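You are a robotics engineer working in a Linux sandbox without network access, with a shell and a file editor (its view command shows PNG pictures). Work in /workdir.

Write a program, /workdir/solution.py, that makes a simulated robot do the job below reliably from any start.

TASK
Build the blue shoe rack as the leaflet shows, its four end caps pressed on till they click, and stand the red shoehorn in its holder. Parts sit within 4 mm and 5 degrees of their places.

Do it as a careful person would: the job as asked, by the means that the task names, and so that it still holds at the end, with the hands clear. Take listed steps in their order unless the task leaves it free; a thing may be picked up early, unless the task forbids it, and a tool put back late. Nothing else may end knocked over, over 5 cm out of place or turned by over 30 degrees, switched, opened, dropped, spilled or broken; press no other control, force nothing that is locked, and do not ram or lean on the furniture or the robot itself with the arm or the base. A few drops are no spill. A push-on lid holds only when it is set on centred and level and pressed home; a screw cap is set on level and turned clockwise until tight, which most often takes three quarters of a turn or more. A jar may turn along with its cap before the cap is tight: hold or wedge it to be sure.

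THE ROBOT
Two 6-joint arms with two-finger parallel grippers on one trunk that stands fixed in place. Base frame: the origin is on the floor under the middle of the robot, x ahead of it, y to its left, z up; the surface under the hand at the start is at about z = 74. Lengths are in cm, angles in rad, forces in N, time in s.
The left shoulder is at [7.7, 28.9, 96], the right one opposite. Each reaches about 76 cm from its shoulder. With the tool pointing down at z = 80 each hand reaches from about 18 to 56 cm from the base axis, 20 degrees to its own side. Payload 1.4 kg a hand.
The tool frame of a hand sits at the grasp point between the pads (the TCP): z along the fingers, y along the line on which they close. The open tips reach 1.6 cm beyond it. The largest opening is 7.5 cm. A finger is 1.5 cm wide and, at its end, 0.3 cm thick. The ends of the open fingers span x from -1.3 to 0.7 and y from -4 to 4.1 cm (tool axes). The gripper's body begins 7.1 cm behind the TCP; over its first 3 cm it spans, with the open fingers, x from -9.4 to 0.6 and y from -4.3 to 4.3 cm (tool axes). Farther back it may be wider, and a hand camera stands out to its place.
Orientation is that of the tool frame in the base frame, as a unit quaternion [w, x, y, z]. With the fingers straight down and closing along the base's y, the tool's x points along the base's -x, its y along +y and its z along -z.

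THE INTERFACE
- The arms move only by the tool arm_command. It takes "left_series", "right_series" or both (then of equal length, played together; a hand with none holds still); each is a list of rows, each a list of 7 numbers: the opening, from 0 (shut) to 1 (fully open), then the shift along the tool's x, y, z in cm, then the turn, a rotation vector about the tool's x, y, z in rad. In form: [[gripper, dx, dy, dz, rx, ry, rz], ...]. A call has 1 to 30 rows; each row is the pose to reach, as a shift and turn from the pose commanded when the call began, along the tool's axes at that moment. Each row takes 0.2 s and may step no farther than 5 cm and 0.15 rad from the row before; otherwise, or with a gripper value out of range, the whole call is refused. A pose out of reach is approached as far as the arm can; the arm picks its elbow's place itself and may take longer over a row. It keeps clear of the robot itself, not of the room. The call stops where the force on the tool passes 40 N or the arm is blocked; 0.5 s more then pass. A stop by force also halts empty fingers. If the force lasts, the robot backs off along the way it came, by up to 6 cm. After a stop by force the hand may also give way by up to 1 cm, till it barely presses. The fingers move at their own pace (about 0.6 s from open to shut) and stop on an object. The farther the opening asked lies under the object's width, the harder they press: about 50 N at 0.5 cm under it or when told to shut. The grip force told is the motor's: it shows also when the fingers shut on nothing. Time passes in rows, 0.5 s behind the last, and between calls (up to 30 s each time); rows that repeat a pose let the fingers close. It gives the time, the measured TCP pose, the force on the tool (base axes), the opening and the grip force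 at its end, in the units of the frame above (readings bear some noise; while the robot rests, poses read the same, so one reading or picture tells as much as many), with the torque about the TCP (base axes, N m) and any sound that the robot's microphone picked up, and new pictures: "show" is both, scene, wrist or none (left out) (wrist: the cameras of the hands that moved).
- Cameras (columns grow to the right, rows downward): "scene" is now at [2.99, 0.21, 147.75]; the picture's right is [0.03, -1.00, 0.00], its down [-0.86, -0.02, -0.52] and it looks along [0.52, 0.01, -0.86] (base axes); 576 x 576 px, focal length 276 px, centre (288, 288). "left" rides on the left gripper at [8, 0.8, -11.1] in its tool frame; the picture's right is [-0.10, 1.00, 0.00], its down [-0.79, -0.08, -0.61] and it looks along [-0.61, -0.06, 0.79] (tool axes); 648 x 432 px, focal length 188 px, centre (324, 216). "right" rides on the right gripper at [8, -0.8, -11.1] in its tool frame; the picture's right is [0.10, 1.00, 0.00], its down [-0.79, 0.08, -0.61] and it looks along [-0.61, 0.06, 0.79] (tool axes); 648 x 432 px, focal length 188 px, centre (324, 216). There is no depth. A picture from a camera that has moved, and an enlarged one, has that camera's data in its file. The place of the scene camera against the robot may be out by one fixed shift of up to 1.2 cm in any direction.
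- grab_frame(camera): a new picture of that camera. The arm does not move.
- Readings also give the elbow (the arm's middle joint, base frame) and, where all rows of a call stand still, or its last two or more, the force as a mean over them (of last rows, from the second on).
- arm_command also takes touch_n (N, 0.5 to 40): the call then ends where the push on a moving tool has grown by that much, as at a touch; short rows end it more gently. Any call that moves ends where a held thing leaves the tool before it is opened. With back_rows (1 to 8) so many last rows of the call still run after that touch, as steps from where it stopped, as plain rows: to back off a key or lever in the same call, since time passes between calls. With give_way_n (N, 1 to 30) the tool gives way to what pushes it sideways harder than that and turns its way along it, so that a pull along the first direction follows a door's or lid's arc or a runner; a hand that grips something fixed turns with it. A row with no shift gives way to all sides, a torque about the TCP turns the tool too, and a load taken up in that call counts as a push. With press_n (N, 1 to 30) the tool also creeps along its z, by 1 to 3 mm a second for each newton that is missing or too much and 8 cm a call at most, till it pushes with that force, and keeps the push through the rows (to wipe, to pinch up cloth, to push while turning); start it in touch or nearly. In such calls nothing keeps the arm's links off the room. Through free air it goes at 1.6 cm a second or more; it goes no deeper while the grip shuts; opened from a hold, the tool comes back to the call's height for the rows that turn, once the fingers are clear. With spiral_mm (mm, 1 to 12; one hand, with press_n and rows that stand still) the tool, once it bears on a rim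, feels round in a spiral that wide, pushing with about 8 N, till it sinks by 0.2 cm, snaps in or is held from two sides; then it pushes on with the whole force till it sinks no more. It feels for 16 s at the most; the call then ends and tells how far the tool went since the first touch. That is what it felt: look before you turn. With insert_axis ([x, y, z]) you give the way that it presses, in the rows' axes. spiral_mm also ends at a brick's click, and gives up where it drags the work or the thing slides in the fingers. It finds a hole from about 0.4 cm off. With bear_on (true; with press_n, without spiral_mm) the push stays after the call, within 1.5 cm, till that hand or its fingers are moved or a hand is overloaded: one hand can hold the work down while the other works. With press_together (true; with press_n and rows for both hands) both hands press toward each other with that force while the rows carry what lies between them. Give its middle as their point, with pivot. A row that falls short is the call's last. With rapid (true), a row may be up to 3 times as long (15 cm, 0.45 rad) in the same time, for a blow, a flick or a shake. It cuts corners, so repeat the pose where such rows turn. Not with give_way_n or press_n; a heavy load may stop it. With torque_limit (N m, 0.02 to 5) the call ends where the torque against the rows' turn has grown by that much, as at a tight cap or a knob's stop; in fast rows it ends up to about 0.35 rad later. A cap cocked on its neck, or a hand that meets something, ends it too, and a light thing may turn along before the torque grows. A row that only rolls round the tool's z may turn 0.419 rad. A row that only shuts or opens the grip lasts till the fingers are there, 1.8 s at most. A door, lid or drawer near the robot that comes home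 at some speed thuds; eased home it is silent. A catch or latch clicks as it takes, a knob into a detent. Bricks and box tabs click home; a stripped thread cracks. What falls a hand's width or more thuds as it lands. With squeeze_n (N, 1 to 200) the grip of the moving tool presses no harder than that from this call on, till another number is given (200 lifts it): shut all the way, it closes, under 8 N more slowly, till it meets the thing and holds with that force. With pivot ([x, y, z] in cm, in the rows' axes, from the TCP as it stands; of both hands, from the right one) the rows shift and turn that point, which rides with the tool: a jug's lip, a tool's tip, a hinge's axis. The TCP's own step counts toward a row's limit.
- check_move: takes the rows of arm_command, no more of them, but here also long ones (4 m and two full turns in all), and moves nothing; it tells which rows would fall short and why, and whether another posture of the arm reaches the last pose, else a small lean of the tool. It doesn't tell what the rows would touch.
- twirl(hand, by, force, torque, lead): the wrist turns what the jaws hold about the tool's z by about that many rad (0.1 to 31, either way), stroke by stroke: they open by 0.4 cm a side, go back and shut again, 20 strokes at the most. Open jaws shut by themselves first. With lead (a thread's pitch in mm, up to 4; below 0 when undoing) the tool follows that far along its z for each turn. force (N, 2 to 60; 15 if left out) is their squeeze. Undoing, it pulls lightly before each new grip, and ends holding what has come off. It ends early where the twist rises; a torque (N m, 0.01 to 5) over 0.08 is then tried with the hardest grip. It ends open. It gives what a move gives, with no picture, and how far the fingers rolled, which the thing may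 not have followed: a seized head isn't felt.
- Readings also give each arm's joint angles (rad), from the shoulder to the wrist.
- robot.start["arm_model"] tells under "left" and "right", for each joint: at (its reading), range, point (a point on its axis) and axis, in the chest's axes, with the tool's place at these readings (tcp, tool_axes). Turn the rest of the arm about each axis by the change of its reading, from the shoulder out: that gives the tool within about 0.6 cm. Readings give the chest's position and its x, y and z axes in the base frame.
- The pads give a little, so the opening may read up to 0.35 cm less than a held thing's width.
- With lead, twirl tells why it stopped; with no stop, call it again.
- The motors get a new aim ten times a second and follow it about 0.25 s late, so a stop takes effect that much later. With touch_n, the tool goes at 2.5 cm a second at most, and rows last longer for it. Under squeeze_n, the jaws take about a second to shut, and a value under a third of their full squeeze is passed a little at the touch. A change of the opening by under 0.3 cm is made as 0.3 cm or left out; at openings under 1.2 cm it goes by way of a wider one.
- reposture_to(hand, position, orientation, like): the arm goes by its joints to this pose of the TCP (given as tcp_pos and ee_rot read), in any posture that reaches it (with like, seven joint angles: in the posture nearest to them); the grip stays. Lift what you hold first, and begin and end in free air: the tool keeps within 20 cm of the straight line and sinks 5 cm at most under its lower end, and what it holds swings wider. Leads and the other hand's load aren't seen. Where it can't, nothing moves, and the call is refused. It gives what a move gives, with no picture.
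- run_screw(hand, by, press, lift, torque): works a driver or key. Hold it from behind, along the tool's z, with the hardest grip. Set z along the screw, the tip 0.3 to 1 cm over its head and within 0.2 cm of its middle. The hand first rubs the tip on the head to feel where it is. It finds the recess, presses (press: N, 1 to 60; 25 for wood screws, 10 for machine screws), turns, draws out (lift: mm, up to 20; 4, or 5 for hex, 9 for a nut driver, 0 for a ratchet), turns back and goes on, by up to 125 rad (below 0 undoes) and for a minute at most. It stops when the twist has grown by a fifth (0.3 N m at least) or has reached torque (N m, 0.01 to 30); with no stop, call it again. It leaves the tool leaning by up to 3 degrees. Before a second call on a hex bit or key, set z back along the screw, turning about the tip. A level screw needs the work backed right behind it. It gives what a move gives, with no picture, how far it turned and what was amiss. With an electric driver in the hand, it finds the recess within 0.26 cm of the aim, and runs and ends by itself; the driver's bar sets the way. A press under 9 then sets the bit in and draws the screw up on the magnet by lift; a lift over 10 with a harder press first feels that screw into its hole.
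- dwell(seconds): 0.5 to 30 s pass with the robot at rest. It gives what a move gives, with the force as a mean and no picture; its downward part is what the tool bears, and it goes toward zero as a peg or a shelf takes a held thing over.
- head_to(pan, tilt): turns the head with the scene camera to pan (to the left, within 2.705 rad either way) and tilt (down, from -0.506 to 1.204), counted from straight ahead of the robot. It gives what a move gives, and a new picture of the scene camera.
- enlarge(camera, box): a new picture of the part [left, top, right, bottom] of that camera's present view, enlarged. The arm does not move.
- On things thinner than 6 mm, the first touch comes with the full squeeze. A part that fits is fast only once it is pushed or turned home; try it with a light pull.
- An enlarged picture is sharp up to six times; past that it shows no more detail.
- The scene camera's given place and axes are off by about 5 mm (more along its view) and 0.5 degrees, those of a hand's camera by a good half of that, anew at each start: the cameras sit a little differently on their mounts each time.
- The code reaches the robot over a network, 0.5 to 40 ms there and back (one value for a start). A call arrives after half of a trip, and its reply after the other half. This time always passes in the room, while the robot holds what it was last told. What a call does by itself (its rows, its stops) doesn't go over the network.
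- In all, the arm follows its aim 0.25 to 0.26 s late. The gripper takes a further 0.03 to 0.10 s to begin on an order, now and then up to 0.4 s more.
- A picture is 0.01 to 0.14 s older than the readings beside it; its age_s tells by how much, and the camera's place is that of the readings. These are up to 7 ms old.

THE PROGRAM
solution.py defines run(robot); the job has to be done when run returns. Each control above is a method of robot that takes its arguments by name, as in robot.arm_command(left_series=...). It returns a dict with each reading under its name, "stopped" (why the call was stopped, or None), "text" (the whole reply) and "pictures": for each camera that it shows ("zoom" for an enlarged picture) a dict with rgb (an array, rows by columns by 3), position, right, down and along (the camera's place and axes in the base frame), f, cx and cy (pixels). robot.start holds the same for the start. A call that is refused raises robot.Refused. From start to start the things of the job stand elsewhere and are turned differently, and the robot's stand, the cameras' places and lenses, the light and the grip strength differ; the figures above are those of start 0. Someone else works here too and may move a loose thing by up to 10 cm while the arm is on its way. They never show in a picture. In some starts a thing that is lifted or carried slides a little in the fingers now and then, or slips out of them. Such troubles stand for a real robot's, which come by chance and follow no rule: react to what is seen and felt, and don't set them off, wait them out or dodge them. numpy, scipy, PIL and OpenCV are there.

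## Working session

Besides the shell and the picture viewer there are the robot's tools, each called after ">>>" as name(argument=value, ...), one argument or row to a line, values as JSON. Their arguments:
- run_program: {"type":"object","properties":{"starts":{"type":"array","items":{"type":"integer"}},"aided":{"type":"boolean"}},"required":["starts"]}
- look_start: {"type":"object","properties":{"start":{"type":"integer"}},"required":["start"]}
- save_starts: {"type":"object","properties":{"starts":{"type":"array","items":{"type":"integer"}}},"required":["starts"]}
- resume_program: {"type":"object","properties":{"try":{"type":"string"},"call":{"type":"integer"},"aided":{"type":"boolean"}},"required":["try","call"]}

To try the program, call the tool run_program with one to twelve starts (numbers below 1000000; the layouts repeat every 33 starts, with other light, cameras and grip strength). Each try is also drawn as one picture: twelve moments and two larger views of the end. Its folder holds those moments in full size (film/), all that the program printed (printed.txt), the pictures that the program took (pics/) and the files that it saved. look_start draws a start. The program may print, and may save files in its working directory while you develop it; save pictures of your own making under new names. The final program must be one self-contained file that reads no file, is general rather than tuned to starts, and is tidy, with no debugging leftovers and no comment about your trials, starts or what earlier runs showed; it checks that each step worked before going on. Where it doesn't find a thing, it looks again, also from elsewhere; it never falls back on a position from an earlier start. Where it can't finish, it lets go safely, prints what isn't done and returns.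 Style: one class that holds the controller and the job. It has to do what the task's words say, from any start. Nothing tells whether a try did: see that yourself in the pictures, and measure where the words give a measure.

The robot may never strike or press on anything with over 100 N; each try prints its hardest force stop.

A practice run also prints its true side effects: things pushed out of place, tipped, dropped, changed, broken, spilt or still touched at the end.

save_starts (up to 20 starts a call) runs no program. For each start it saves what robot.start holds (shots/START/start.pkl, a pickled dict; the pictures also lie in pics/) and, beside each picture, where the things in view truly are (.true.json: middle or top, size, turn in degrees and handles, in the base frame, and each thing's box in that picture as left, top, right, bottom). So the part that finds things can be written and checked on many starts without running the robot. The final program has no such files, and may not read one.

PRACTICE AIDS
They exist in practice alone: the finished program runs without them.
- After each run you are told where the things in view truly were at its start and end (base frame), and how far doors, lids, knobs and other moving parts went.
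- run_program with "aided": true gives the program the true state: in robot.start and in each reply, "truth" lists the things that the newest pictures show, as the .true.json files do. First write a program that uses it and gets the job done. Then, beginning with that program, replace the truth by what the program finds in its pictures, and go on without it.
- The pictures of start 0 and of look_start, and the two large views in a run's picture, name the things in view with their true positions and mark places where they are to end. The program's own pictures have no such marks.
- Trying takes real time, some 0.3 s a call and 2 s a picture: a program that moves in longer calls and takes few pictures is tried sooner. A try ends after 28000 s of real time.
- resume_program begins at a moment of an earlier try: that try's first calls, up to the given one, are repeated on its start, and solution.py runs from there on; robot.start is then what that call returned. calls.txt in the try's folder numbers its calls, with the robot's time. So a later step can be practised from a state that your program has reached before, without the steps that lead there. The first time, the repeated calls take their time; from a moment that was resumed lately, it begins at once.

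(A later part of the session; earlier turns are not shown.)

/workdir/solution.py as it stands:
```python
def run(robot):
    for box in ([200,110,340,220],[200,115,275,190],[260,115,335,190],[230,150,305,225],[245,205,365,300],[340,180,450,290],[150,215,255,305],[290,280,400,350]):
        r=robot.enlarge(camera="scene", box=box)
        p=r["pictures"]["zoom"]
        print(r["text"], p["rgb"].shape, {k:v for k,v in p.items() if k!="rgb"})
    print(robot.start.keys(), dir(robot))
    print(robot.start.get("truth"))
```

View /workdir/runs/003_start1/pics/001_zoom.png

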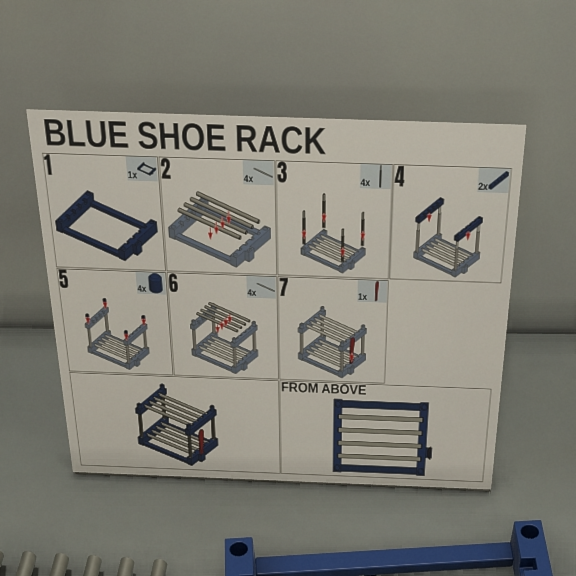

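View /workdir/runs/003_start1/pics/005_zoom.png

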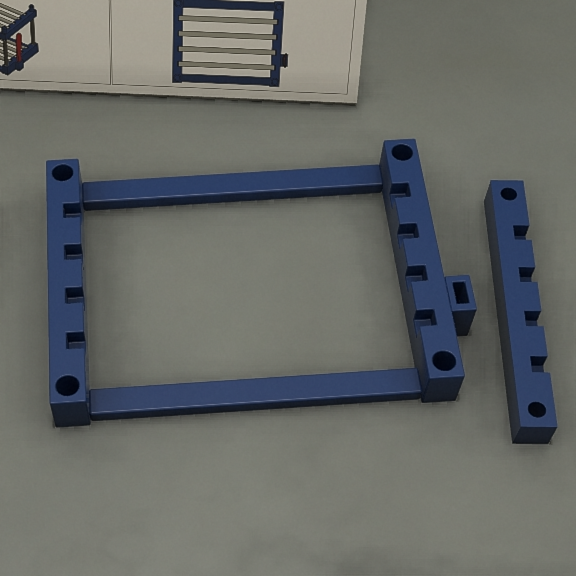

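View /workdir/runs/003_start1/pics/006_zoom.png

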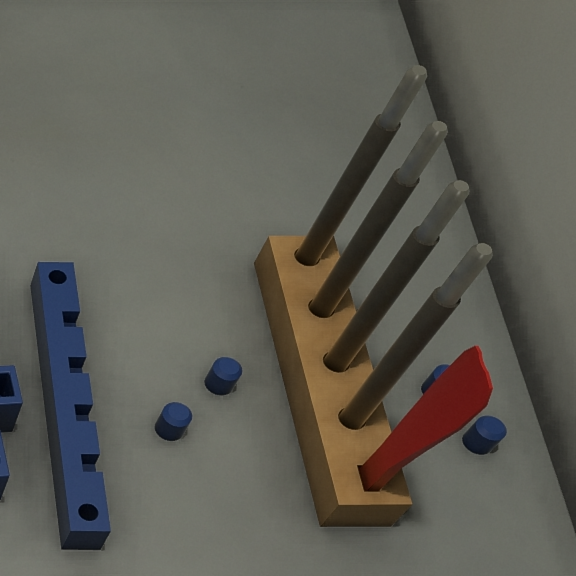

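View /workdir/runs/003_start1/pics/007_zoom.png

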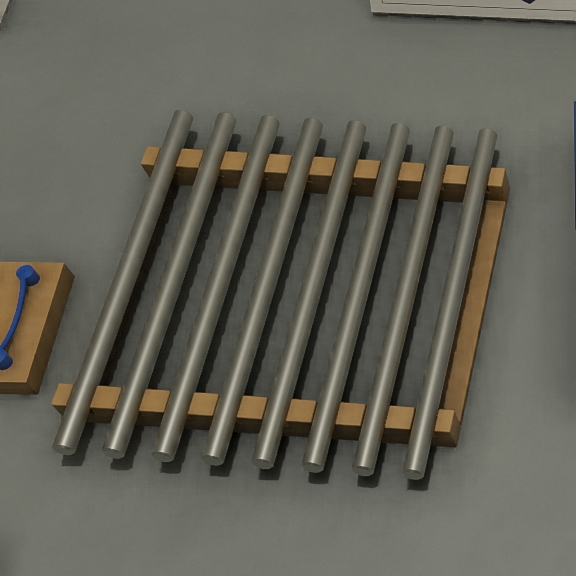

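View /workdir/runs/003_start1/film.png

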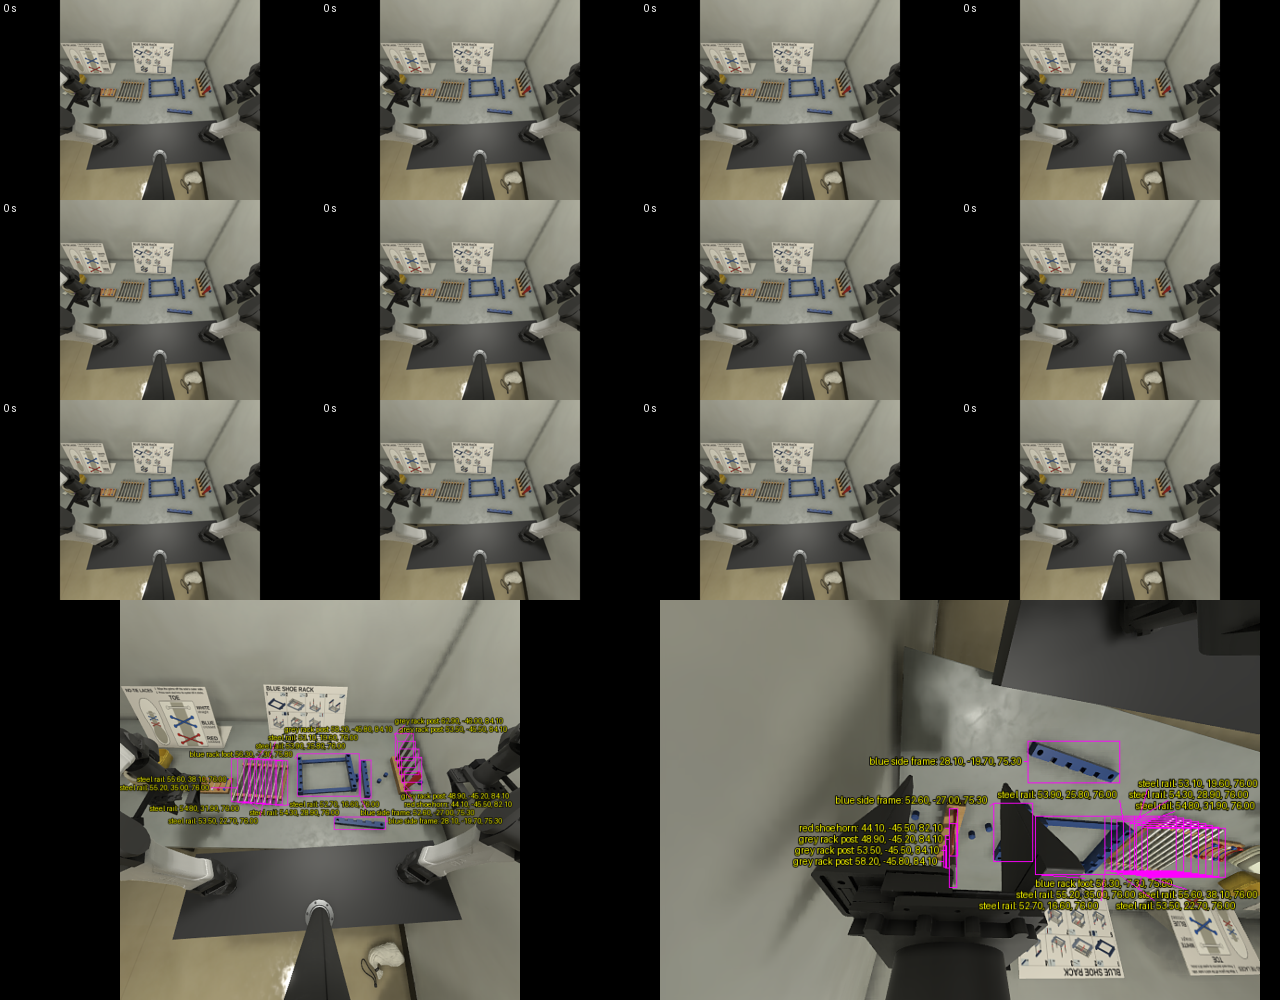

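```bash
cd /workdir; python3 -c "
import cv2,numpy as np,json,pickle
ims=[cv2.imread(f'runs/003_start1/pics/00{i}_zoom.png') for i in (2,3,4,8)]
cv2.imwrite('pics/leaf.png',np.vstack([np.hstack(ims[:2]),np.hstack(ims[2:])]))
for g in range(2):
    ims=[cv2.resize(cv2.imread(f'shots/{i}/pics/000_scene.png')[80:400],None,fx=1.1,fy=1.1) for i in range(g*10,g*10+10)]+[np.zeros((352,634,3),np.uint8)]*2
    cv2.imwrite(f'pics/all{g}.png',np.vstack([np.hstack(ims[k*3:k*3+3]) for k in range(4)]))
for s in range(20):
    T={}
    for c in ('scene','left','right'):
        for t in json.load(open(f'shots/{s}/pics/000_{c}.true.json'))['things']:
            T[(t['name'],tuple(t['centre']))]=t
    d=pickle.load(open(f'shots/{s}/start.pkl','rb'))
    print('==',s,d['left_tcp_pos'],d['right_tcp_pos'],d['head pan, tilt'],'f',d['pictures']['scene']['f'],d['pictures']['left']['f'])
    by={}
    for (n,c),t in T.items(): by.setdefault(n,[]).append(t)
    for n,l in by.items():
        ll=l if len(l)<3 else [l[0],l[-1]]
        print('   ',n,len(l),l[0]['size'],[(t['centre'],t['yaw']) for t in ll])
"
```

```text
== 0 [32.21, 9.43, 97.43] [25.75, -9.05, 102.98] [0.028, 1.028] f 276.3 188.3
    blue rack foot 1 [31.5, 22.4, 3.6] [([46.1, 0.9, 75.8], -179.0)]
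    steel rail 8 [26.7, 1.3, 1.3] [([42.1, 42.0, 76.0], -7.0), ([39.3, 20.4, 76.0], -7.0)]
    grey rack post 4 [1.6, 1.6, 19.1] [([48.4, -30.4, 84.1], -93.0), ([62.5, -31.1, 84.1], -93.0)]
    blue side frame 2 [2.6, 22.4, 2.6] [([50.1, -15.8, 75.3], -92.0), ([65.4, -23.2, 75.3], -98.0)]
    red shoehorn 1 [1.0, 3.9, 15.0] [([43.7, -30.6, 82.1], -93.0)]
== 1 [28.18, 42.7, 97.09] [23.29, -49.0, 100.59] [-0.058, 1.082] f 239.4 188.3
    blue rack foot 1 [31.5, 22.4, 3.6] [([56.3, -7.3, 75.8], -89.0)]
    steel rail 8 [26.7, 1.3, 1.3] [([55.6, 38.1, 76.0], -8.0), ([52.7, 16.6, 76.0], -8.0)]
    grey rack post 4 [1.6, 1.6, 19.1] [([48.9, -45.2, 84.1], -93.0), ([62.9, -46.0, 84.1], -93.0)]
    blue side frame 2 [2.6, 22.4, 2.6] [([52.6, -27.0, 75.3], -94.0), ([28.1, -19.7, 75.3], -10.0)]
    red shoehorn 1 [1.0, 3.9, 15.0] [([44.1, -45.5, 82.1], -93.0)]
== 2 [27.45, 44.11, 100.51] [24.48, -47.97, 97.32] [-0.086, 1.175] f 233.1 188.3
    blue rack foot 1 [31.5, 22.4, 3.6] [([41.6, -4.2, 75.8], 99.0)]
    steel rail 8 [26.7, 1.3, 1.3] [([48.3, 41.2, 76.0], 3.0), ([49.4, 19.6, 76.0], 3.0)]
    grey rack post 4 [1.6, 1.6, 19.1] [([46.2, -40.5, 84.1], -87.0), ([60.3, -39.8, 84.1], -87.0)]
    blue side frame 2 [2.6, 22.4, 2.6] [([60.0, -7.8, 75.3], -178.0), ([53.7, -23.6, 75.3], 93.0)]
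    red shoehorn 1 [1.0, 3.9, 15.0] [([41.6, -41.2, 82.1], -87.0)]
== 3 [27.15, 44.11, 97.17] [24.43, -47.67, 97.24] [0.009, 1.084] f 277.0 188.3
    blue rack foot 1 [31.5, 22.4, 3.6] [([37.3, -3.9, 75.8], -84.0)]
    steel rail 8 [26.7, 1.3, 1.3] [([50.1, 42.8, 76.0], -1.0), ([49.8, 21.1, 76.0], -1.0)]
    grey rack post 4 [1.6, 1.6, 19.1] [([49.2, -29.9, 84.1], -101.0), ([63.1, -32.6, 84.1], -101.0)]
    blue side frame 2 [2.6, 22.4, 2.6] [([52.7, -23.1, 75.3], -89.0), ([58.5, -2.6, 75.3], -5.0)]
    red shoehorn 1 [1.0, 3.9, 15.0] [([44.5, -29.5, 82.1], -101.0)]
== 4 [33.01, 21.9, 97.4] [26.73, -5.32, 97.42] [0.119, 1.028] f 272.6 188.3
    blue rack foot 1 [31.5, 22.4, 3.6] [([42.8, 6.9, 75.8], -95.0)]
    steel rail 8 [26.7, 1.3, 1.3] [([43.7, 51.1, 76.0], 10.0), ([47.4, 29.7, 76.0], 10.0)]
    grey rack post 4 [1.6, 1.6, 19.1] [([50.4, -25.6, 84.1], -81.0), ([64.4, -23.5, 84.1], -81.0)]
    blue side frame 2 [2.6, 22.4, 2.6] [([61.5, -39.2, 75.3], -76.0), ([56.1, -16.7, 75.3], 95.0)]
    red shoehorn 1 [1.0, 3.9, 15.0] [([45.9, -26.8, 82.1], -81.0)]
== 5 [25.22, 46.77, 100.12] [24.98, -11.29, 102.74] [0.091, 1.051] f 265.7 188.3
    blue rack foot 1 [31.5, 22.4, 3.6] [([45.3, 4.0, 75.8], -164.0)]
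    steel rail 8 [26.7, 1.3, 1.3] [([44.5, 46.5, 76.0], 16.0), ([50.4, 25.7, 76.0], 16.0)]
    grey rack post 4 [1.6, 1.6, 19.1] [([47.3, -33.5, 84.1], -91.0), ([61.4, -33.8, 84.1], -91.0)]
    blue side frame 2 [2.6, 22.4, 2.6] [([41.4, -15.5, 75.3], 93.0), ([48.2, -20.1, 75.3], 92.0)]
    red shoehorn 1 [1.0, 3.9, 15.0] [([42.6, -33.9, 82.1], -91.0)]
== 6 [29.96, 14.78, 97.4] [31.07, -12.35, 97.43] [0.063, 1.023] f 287.6 188.3
    blue rack foot 1 [31.5, 22.4, 3.6] [([50.9, 3.0, 75.8], -102.0)]
    steel rail 8 [26.7, 1.3, 1.3] [([46.7, 48.0, 76.0], -6.0), ([44.4, 26.4, 76.0], -6.0)]
    grey rack post 4 [1.6, 1.6, 19.1] [([37.3, -32.6, 84.1], -93.0), ([51.4, -33.4, 84.1], -93.0)]
    blue side frame 2 [2.6, 22.4, 2.6] [([33.3, -6.4, 75.3], -180.0), ([53.5, -23.2, 75.3], 102.0)]
    red shoehorn 1 [1.0, 3.9, 15.0] [([32.6, -32.8, 82.1], -93.0)]
== 7 [29.71, 15.23, 100.5] [30.9, -12.7, 97.43] [0.03, 1.038] f 285.9 188.3
    blue rack foot 1 [31.5, 22.4, 3.6] [([43.8, 2.2, 75.8], -25.0)]
    steel rail 8 [26.7, 1.3, 1.3] [([53.0, 46.6, 76.0], 3.0), ([54.1, 24.9, 76.0], 3.0)]
    grey rack post 4 [1.6, 1.6, 19.1] [([43.1, -31.1, 84.1], -93.0), ([57.2, -31.7, 84.1], -93.0)]
    blue side frame 2 [2.6, 22.4, 2.6] [([65.5, -29.5, 75.3], 166.0), ([35.5, -24.7, 75.3], 87.0)]
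    red shoehorn 1 [1.0, 3.9, 15.0] [([38.4, -31.3, 82.1], -93.0)]
== 8 [29.67, 15.32, 97.38] [26.98, -4.23, 97.44] [0.192, 0.997] f 252.2 188.3
    blue rack foot 1 [31.5, 22.4, 3.6] [([55.9, 8.8, 75.8], -88.0)]
    steel rail 8 [26.7, 1.3, 1.3] [([49.0, 52.3, 76.0], -5.0), ([47.2, 30.7, 76.0], -5.0)]
    grey rack post 4 [1.6, 1.6, 19.1] [([59.2, -25.6, 84.1], -85.0), ([73.2, -24.3, 84.1], -85.0)]
    blue side frame 2 [2.6, 22.4, 2.6] [([50.2, -10.7, 75.3], -88.0), ([50.9, -15.6, 75.3], 92.0)]
    red shoehorn 1 [1.0, 3.9, 15.0] [([54.6, -26.5, 82.1], -85.0)]
== 9 [29.43, 15.83, 100.17] [26.17, -45.66, 97.34] [0.084, 1.054] f 259.5 188.3
    blue rack foot 1 [31.5, 22.4, 3.6] [([48.3, 2.9, 75.8], -92.0)]
    steel rail 8 [26.7, 1.3, 1.3] [([47.2, 45.4, 76.0], 5.0), ([49.2, 23.8, 76.0], 5.0)]
    grey rack post 4 [1.6, 1.6, 19.1] [([56.0, -34.2, 84.1], -93.0), ([70.1, -35.0, 84.1], -93.0)]
    blue side frame 2 [2.6, 22.4, 2.6] [([45.9, -19.0, 75.3], -97.0), ([52.8, -26.0, 75.3], 86.0)]
    red shoehorn 1 [1.0, 3.9, 15.0] [([51.3, -34.5, 82.1], -93.0)]
== 10 [31.7, 10.58, 97.46] [25.08, -10.73, 101.75] [0.119, 1.023] f 231.0 188.3
    blue rack foot 1 [31.5, 22.4, 3.6] [([52.1, 2.7, 75.8], -176.0)]
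    steel rail 8 [26.7, 1.3, 1.3] [([50.8, 44.0, 76.0], -25.0), ([41.5, 24.4, 76.0], -25.0)]
    grey rack post 4 [1.6, 1.6, 19.1] [([42.4, -30.2, 84.1], -87.0), ([56.5, -29.5, 84.1], -87.0)]
    blue side frame 2 [2.6, 22.4, 2.6] [([52.9, -12.5, 75.3], 96.0), ([64.9, -20.7, 75.3], 88.0)]
    red shoehorn 1 [1.0, 3.9, 15.0] [([37.7, -30.9, 82.1], -87.0)]
== 11 [25.99, 8.2, 99.58] [30.83, -12.8, 97.44] [0.017, 1.023] f 227.3 188.3
    blue rack foot 1 [31.5, 22.4, 3.6] [([52.6, -2.8, 75.8], 94.0)]
    steel rail 8 [26.7, 1.3, 1.3] [([44.3, 40.2, 76.0], -12.0), ([39.9, 19.0, 76.0], -12.0)]
    grey rack post 4 [1.6, 1.6, 19.1] [([50.6, -31.0, 84.1], -85.0), ([64.7, -29.9, 84.1], -85.0)]
    blue side frame 1 [2.6, 22.4, 2.6] [([50.8, -23.1, 75.3], 98.0)]
    red shoehorn 1 [1.0, 3.9, 15.0] [([46.0, -31.9, 82.1], -85.0)]
    blue end cap 1 [2.0, 2.0, 2.1] [([31.4, -32.1, 75.0], 117.0)]
== 12 [29.77, 15.05, 99.77] [25.54, -9.6, 100.99] [0.103, 1.056] f 268.5 188.3
    blue rack foot 1 [31.5, 22.4, 3.6] [([38.7, 7.6, 75.8], -9.0)]
    steel rail 8 [26.7, 1.3, 1.3] [([43.1, 49.7, 76.0], 6.0), ([45.4, 28.2, 76.0], 6.0)]
    grey rack post 4 [1.6, 1.6, 19.1] [([49.3, -30.3, 84.1], -82.0), ([63.3, -28.2, 84.1], -82.0)]
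    blue side frame 2 [2.6, 22.4, 2.6] [([54.7, -13.8, 75.3], -89.0), ([31.5, -23.7, 75.3], 19.0)]
    red shoehorn 1 [1.0, 3.9, 15.0] [([44.8, -31.4, 82.1], -82.0)]
== 13 [26.41, 45.33, 97.34] [30.89, -12.74, 97.45] [0.056, 1.161] f 256.7 188.3
    blue rack foot 1 [31.5, 22.4, 3.6] [([49.7, 1.1, 75.8], -96.0)]
    steel rail 8 [26.7, 1.3, 1.3] [([49.6, 44.2, 76.0], 0.0), ([49.5, 22.5, 76.0], 0.0)]
    grey rack post 4 [1.6, 1.6, 19.1] [([43.5, -30.6, 84.1], -93.0), ([57.6, -31.4, 84.1], -93.0)]
    blue side frame 2 [2.6, 22.4, 2.6] [([54.2, -18.7, 75.3], -92.0), ([51.3, -23.3, 75.3], 91.0)]
    red shoehorn 1 [1.0, 3.9, 15.0] [([38.8, -30.8, 82.1], -93.0)]
== 14 [26.13, 45.54, 100.15] [25.93, -8.6, 100.66] [-0.019, 0.986] f 274.6 188.3
    blue rack foot 1 [31.5, 22.4, 3.6] [([54.4, 2.6, 75.8], -92.0)]
    steel rail 8 [26.7, 1.3, 1.3] [([48.2, 44.2, 76.0], 1.0), ([48.5, 22.5, 76.0], 1.0)]
    grey rack post 4 [1.6, 1.6, 19.1] [([48.4, -34.5, 84.1], -85.0), ([62.5, -33.4, 84.1], -85.0)]
    blue side frame 2 [2.6, 22.4, 2.6] [([52.7, -18.3, 75.3], -89.0), ([35.5, -25.3, 75.3], -99.0)]
    red shoehorn 1 [1.0, 3.9, 15.0] [([43.8, -35.4, 82.1], -85.0)]
== 15 [33.35, 21.29, 99.79] [26.64, -5.92, 97.41] [0.223, 1.058] f 220.9 188.3
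    blue rack foot 1 [31.5, 22.4, 3.6] [([52.1, 12.9, 75.8], -86.0)]
    steel rail 8 [26.7, 1.3, 1.3] [([51.9, 55.7, 76.0], -3.0), ([50.6, 34.1, 76.0], -3.0)]
    grey rack post 4 [1.6, 1.6, 19.1] [([51.2, -22.7, 84.1], -87.0), ([65.3, -21.9, 84.1], -87.0)]
    blue side frame 2 [2.6, 22.4, 2.6] [([29.8, 0.7, 75.3], -19.0), ([54.3, -11.5, 75.3], -115.0)]
    red shoehorn 1 [1.0, 3.9, 15.0] [([46.6, -23.5, 82.1], -87.0)]
== 16 [31.65, 10.53, 97.45] [30.38, -14.24, 102.34] [0.079, 1.056] f 243.4 188.3
    blue rack foot 1 [31.5, 22.4, 3.6] [([36.8, 3.8, 75.8], 85.0)]
    steel rail 8 [26.7, 1.3, 1.3] [([50.4, 48.3, 76.0], 3.0), ([51.4, 26.6, 76.0], 3.0)]
    grey rack post 4 [1.6, 1.6, 19.1] [([55.0, -32.4, 84.1], -79.0), ([68.8, -29.8, 84.1], -79.0)]
    blue side frame 2 [2.6, 22.4, 2.6] [([51.9, -17.3, 75.3], -87.0), ([48.6, -24.1, 75.3], 102.0)]
    red shoehorn 1 [1.0, 3.9, 15.0] [([50.4, -33.8, 82.1], -79.0)]
== 17 [25.66, 9.24, 101.99] [34.02, -19.97, 97.42] [-0.007, 1.052] f 267.6 188.3
    blue rack foot 1 [31.5, 22.4, 3.6] [([47.7, 2.0, 75.8], -178.0)]
    steel rail 8 [26.7, 1.3, 1.3] [([40.9, 42.8, 76.0], 6.0), ([43.1, 21.2, 76.0], 6.0)]
    grey rack post 4 [1.6, 1.6, 19.1] [([48.3, -32.7, 84.1], -82.0), ([62.3, -30.8, 84.1], -82.0)]
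    blue side frame 2 [2.6, 22.4, 2.6] [([24.0, -27.7, 75.3], 17.0), ([43.0, -20.9, 75.3], 124.0)]
    red shoehorn 1 [1.0, 3.9, 15.0] [([43.7, -33.9, 82.1], -82.0)]
== 18 [29.9, 14.79, 99.74] [31.76, -10.17, 97.47] [0.101, 1.052] f 223.7 188.3
    blue rack foot 1 [31.5, 22.4, 3.6] [([43.9, 9.2, 75.8], -1.0)]
    steel rail 8 [26.7, 1.3, 1.3] [([46.0, 49.4, 76.0], 5.0), ([47.9, 27.8, 76.0], 5.0)]
    grey rack post 4 [1.6, 1.6, 19.1] [([44.0, -28.2, 84.1], -99.0), ([57.9, -30.4, 84.1], -99.0)]
    blue side frame 2 [2.6, 22.4, 2.6] [([34.4, -11.0, 75.3], 83.0), ([43.4, -21.3, 75.3], 92.0)]
    red shoehorn 1 [1.0, 3.9, 15.0] [([39.3, -27.9, 82.1], -99.0)]
== 19 [31.66, 10.56, 97.44] [25.33, -47.08, 101.54] [0.049, 0.958] f 233.7 188.3
    blue rack foot 1 [31.5, 22.4, 3.6] [([47.5, 1.7, 75.8], 10.0)]
    steel rail 8 [26.7, 1.3, 1.3] [([47.5, 45.1, 76.0], 5.0), ([49.4, 23.5, 76.0], 5.0)]
    grey rack post 4 [1.6, 1.6, 19.1] [([45.7, -32.6, 84.1], -85.0), ([59.8, -31.4, 84.1], -85.0)]
    blue side frame 2 [2.6, 22.4, 2.6] [([60.2, -17.9, 75.3], -102.0), ([53.2, -26.7, 75.3], 95.0)]
    red shoehorn 1 [1.0, 3.9, 15.0] [([41.1, -33.5, 82.1], -85.0)]
```

View /workdir/pics/leaf.png

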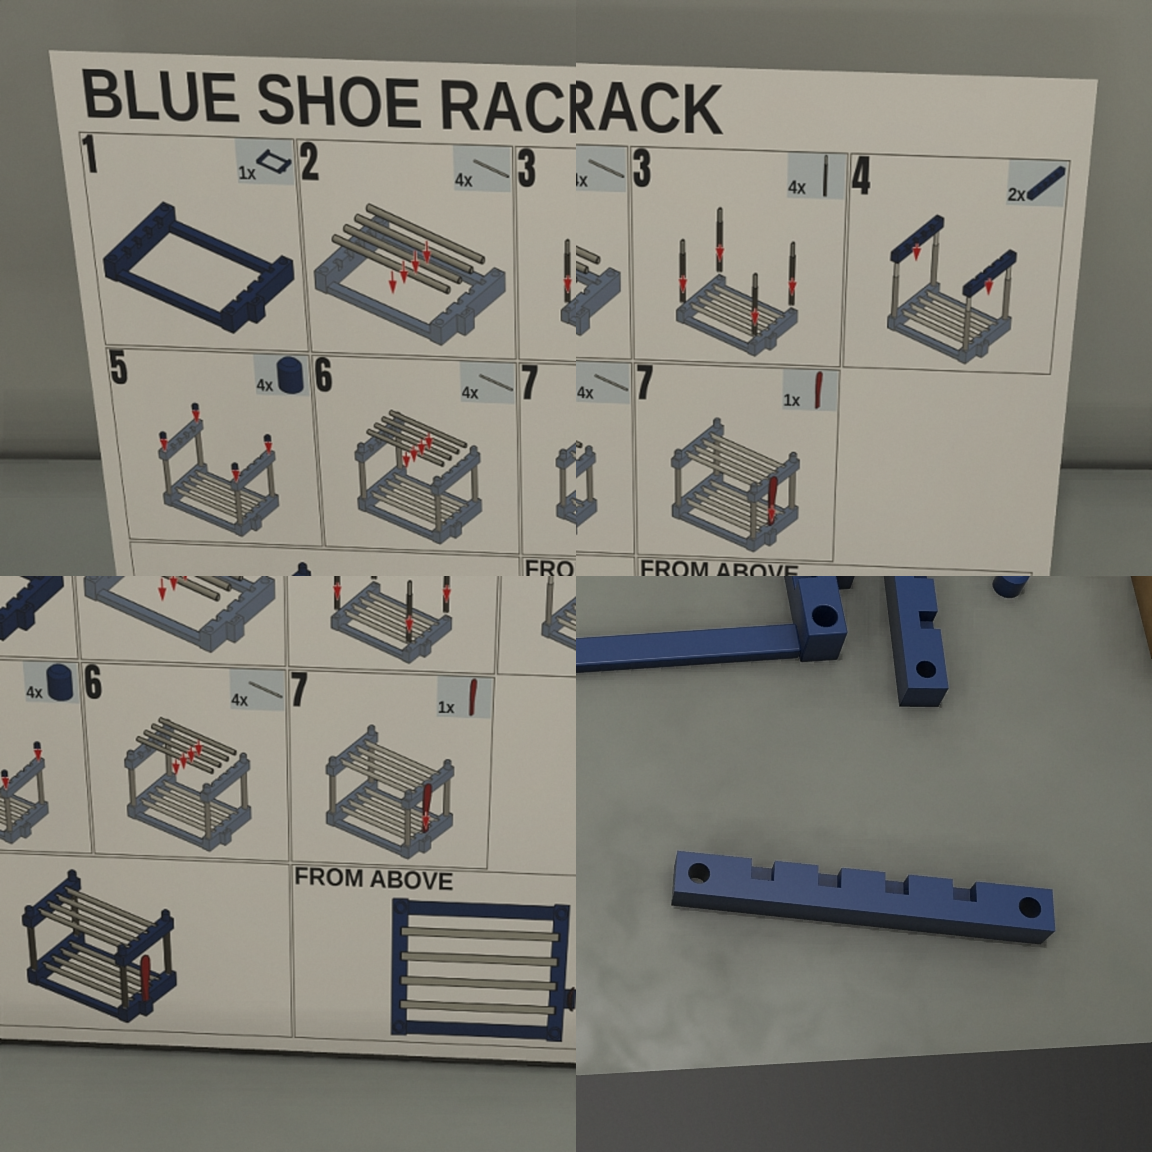

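View /workdir/pics/all0.png

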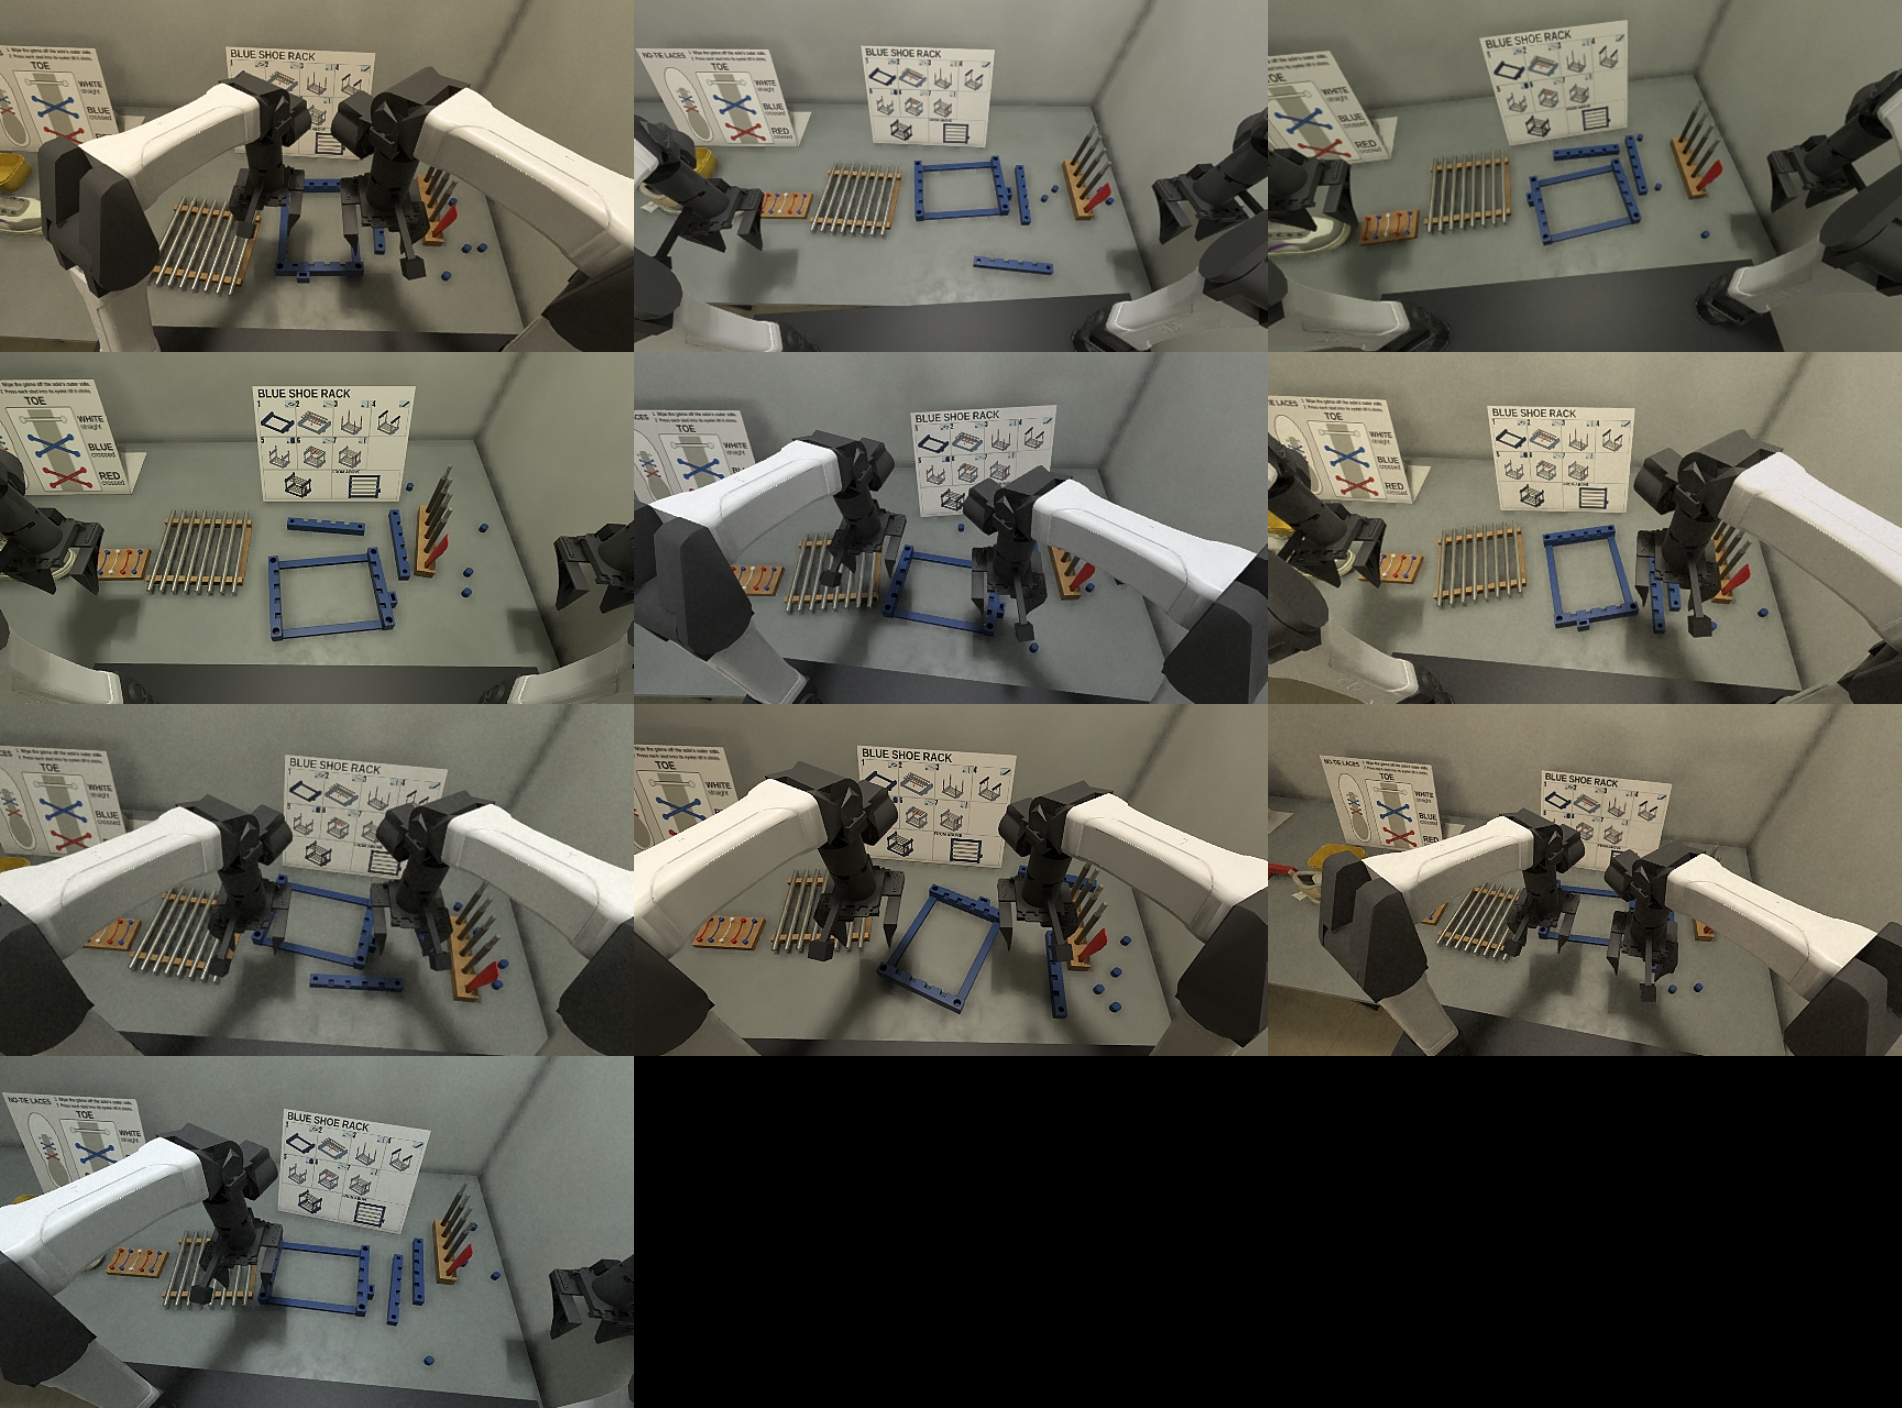

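View /workdir/pics/all1.png

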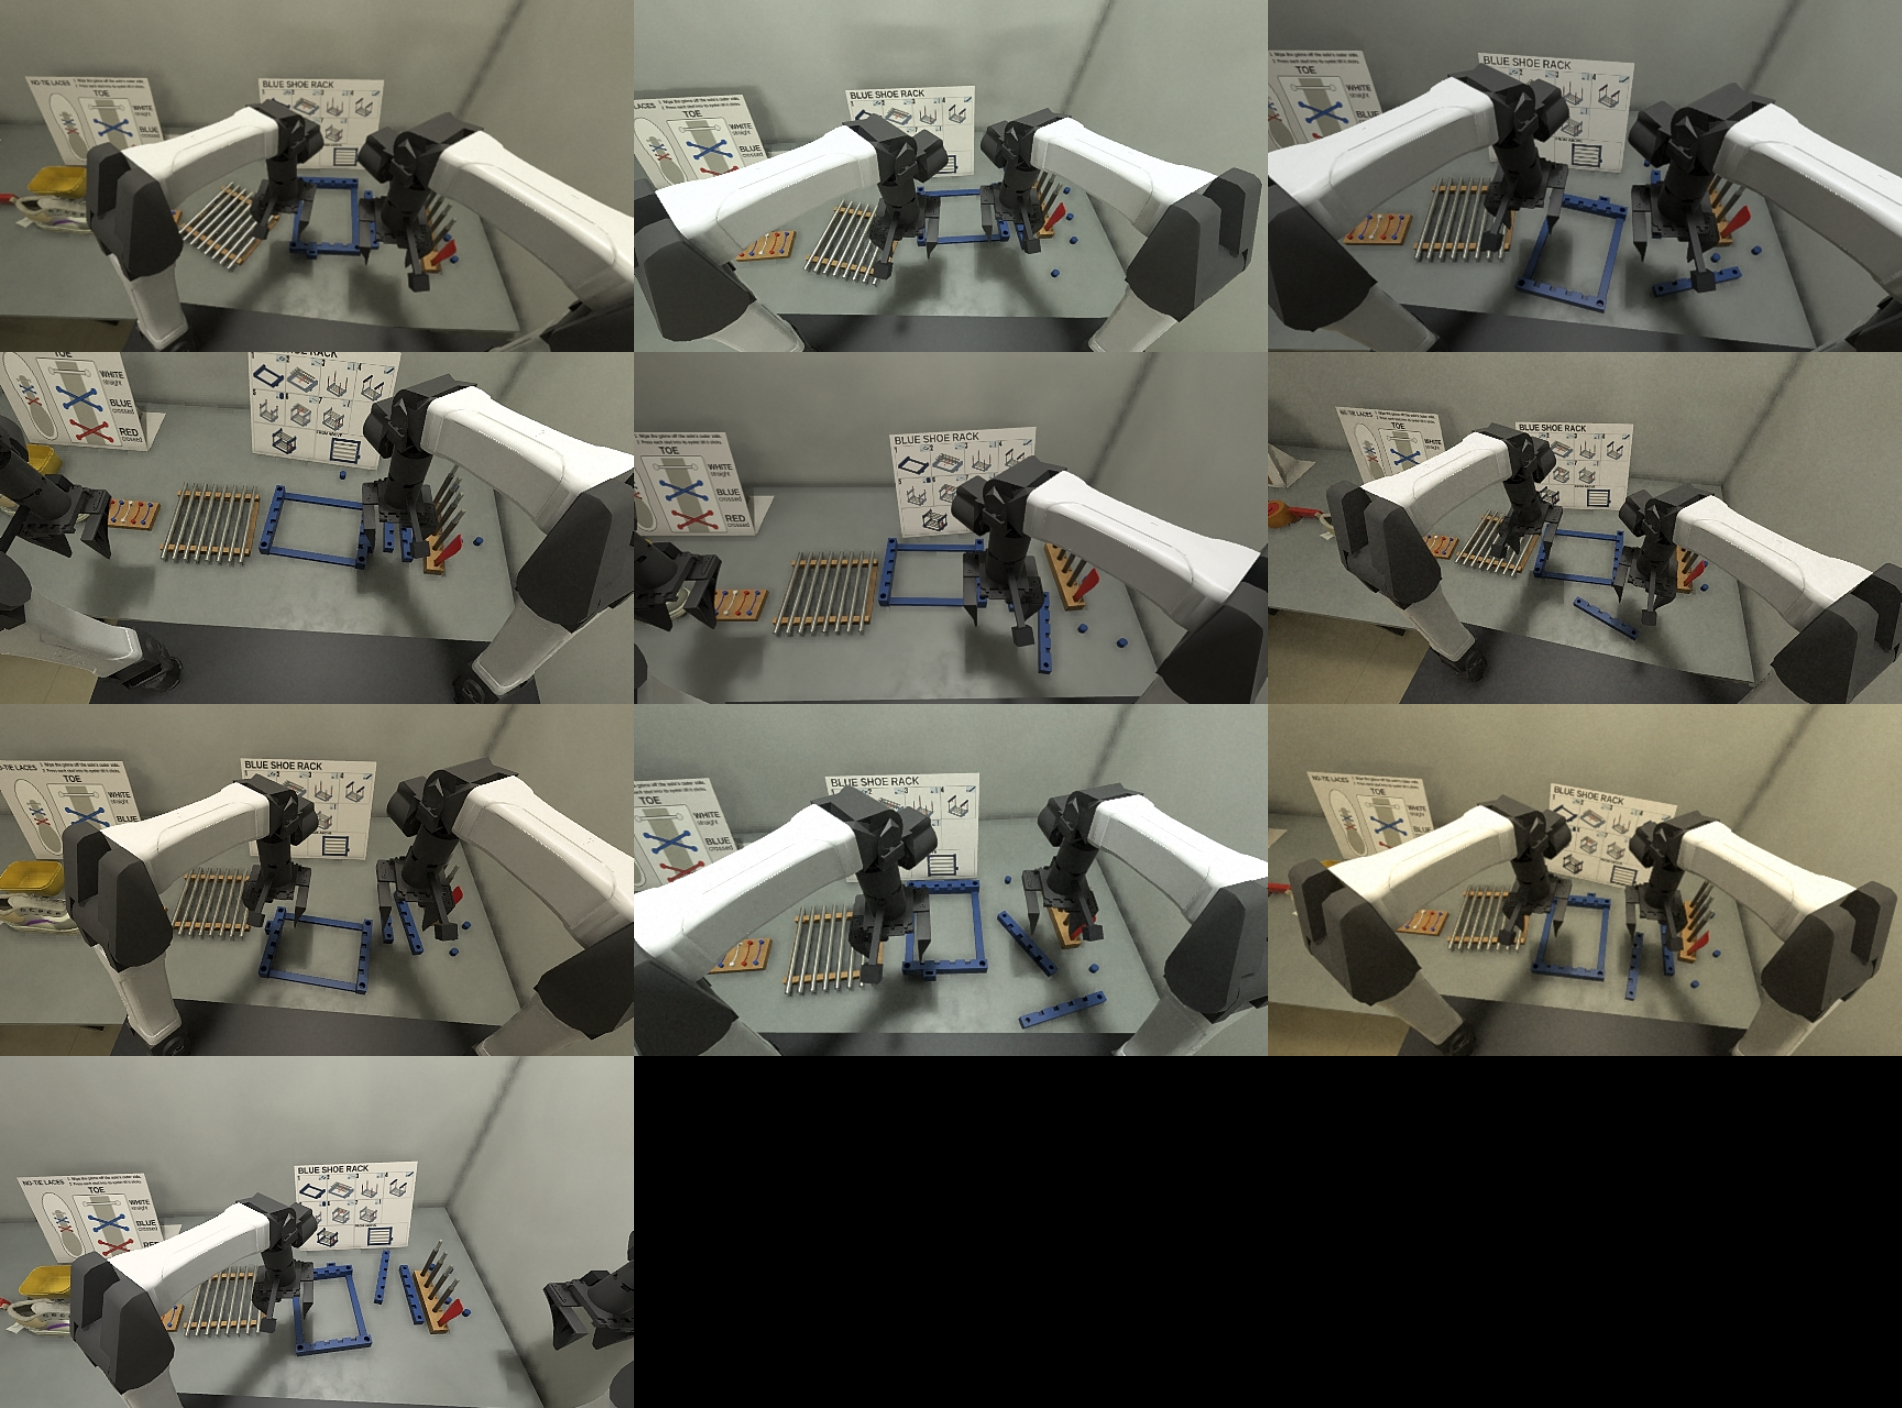

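```bash
cd /workdir; mkdir -p dev
cat > dev/base.py <<'E'
import numpy as np, pickle, time
from scipy.spatial.transform import Rotation as Rot
np.set_printoptions(precision=3, suppress=True, linewidth=160)
def quat(q): return Rot.from_quat([q[1],q[2],q[3],q[0]]).as_matrix()
def rv(v): return Rot.from_rotvec(v).as_matrix()
def lg(R): return Rot.from_matrix(R).as_rotvec()
DOWN=np.diag([-1.,1,-1])
def tool(yaw,tilt=0): return rv([0,0,yaw])@rv([0,-tilt,0])@DOWN
class Bot:
    def __init__(s,robot):
        s.robot=robot; s.r=robot.start; s.g={h:min(1,s.r[h+'_gripper_width']/7.5) for h in ('left','right')}
        s.cmd={h:s.pose(h) for h in ('left','right')}
    def pose(s,h): return np.array(s.r[h+'_tcp_pos']),quat(s.r[h+'_ee_rot'])
    def go(s,h,p=None,R=None,g=None,v=4,w=0.13,hold=0,**kw):
        p0,R0=s.cmd[h]
        p=p0 if p is None else np.array(p,float); R=R0 if R is None else R
        if g is not None: s.g[h]=g
        d=R0.T@(p-p0); a=lg(R0.T@R)
        n=int(max(1,np.ceil(np.linalg.norm(d)/v),np.ceil(np.linalg.norm(a)/w)))
        rows=[[s.g[h],*map(float,d*k/n),*map(float,a*k/n)] for k in range(1,n+1)]
        rows+=rows[-1:]*hold
        s.r=s.robot.arm_command(**{h+'_series':rows},**kw)
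        s.cmd[h]=(p,R)
        if s.r['stopped']: print('STOP',s.r['stopped'])
        return s.r
    def rep(s,h,tag=''):
        p,R=s.pose(h); pc,Rc=s.cmd[h]
        print(tag,'t',s.r['t'],'p',p,'err',p-pc,'rot',np.degrees(lg(R@Rc.T)),'F',s.r[h+'_contact_force'],'w',s.r[h+'_gripper_width'])
E
cat dev/base.py > solution.py; cat >> solution.py <<'E'
def run(robot):
    b=Bot(robot); h='right'
    b.go(h,[30,-20,92],tool(0)); b.rep(h,'far'); print(b.r['text'])
    b.go(h,[37,-18,86],tool(0)); b.rep(h,'far')
    for ax in range(3):
        for st in [0.1]*6+[-0.1]*10+[.1]*4:
            p=b.cmd[h][0].copy(); p[ax]+=st
            b.go(h,p); b.rep(h,f'{ax} {st}')
    b.r=robot.dwell(seconds=2); b.rep(h,'dwell')
    b.go(h,[37.3+1.2,-17,83],tool(0.1),show='both'); b.rep(h,'above')
    b.go(h,[37.3+1.2,-16.5,77],tool(0.1),v=1,show='both'); b.rep(h,'down')
    b.go(h,g=0,hold=3,show='both'); b.rep(h,'grip'); print(b.r['text'])
    p=b.cmd[h][0]
    b.go(h,p+[0,8,0],v=0.5,show='both'); b.rep(h,'drag'); print(b.r['text'])
    b.go(h,g=1,hold=3); b.rep(h,'open')
    b.go(h,b.cmd[h][0]+[0,0,12],show='both'); b.rep(h,'up')
E
```

```text
(no output)
```

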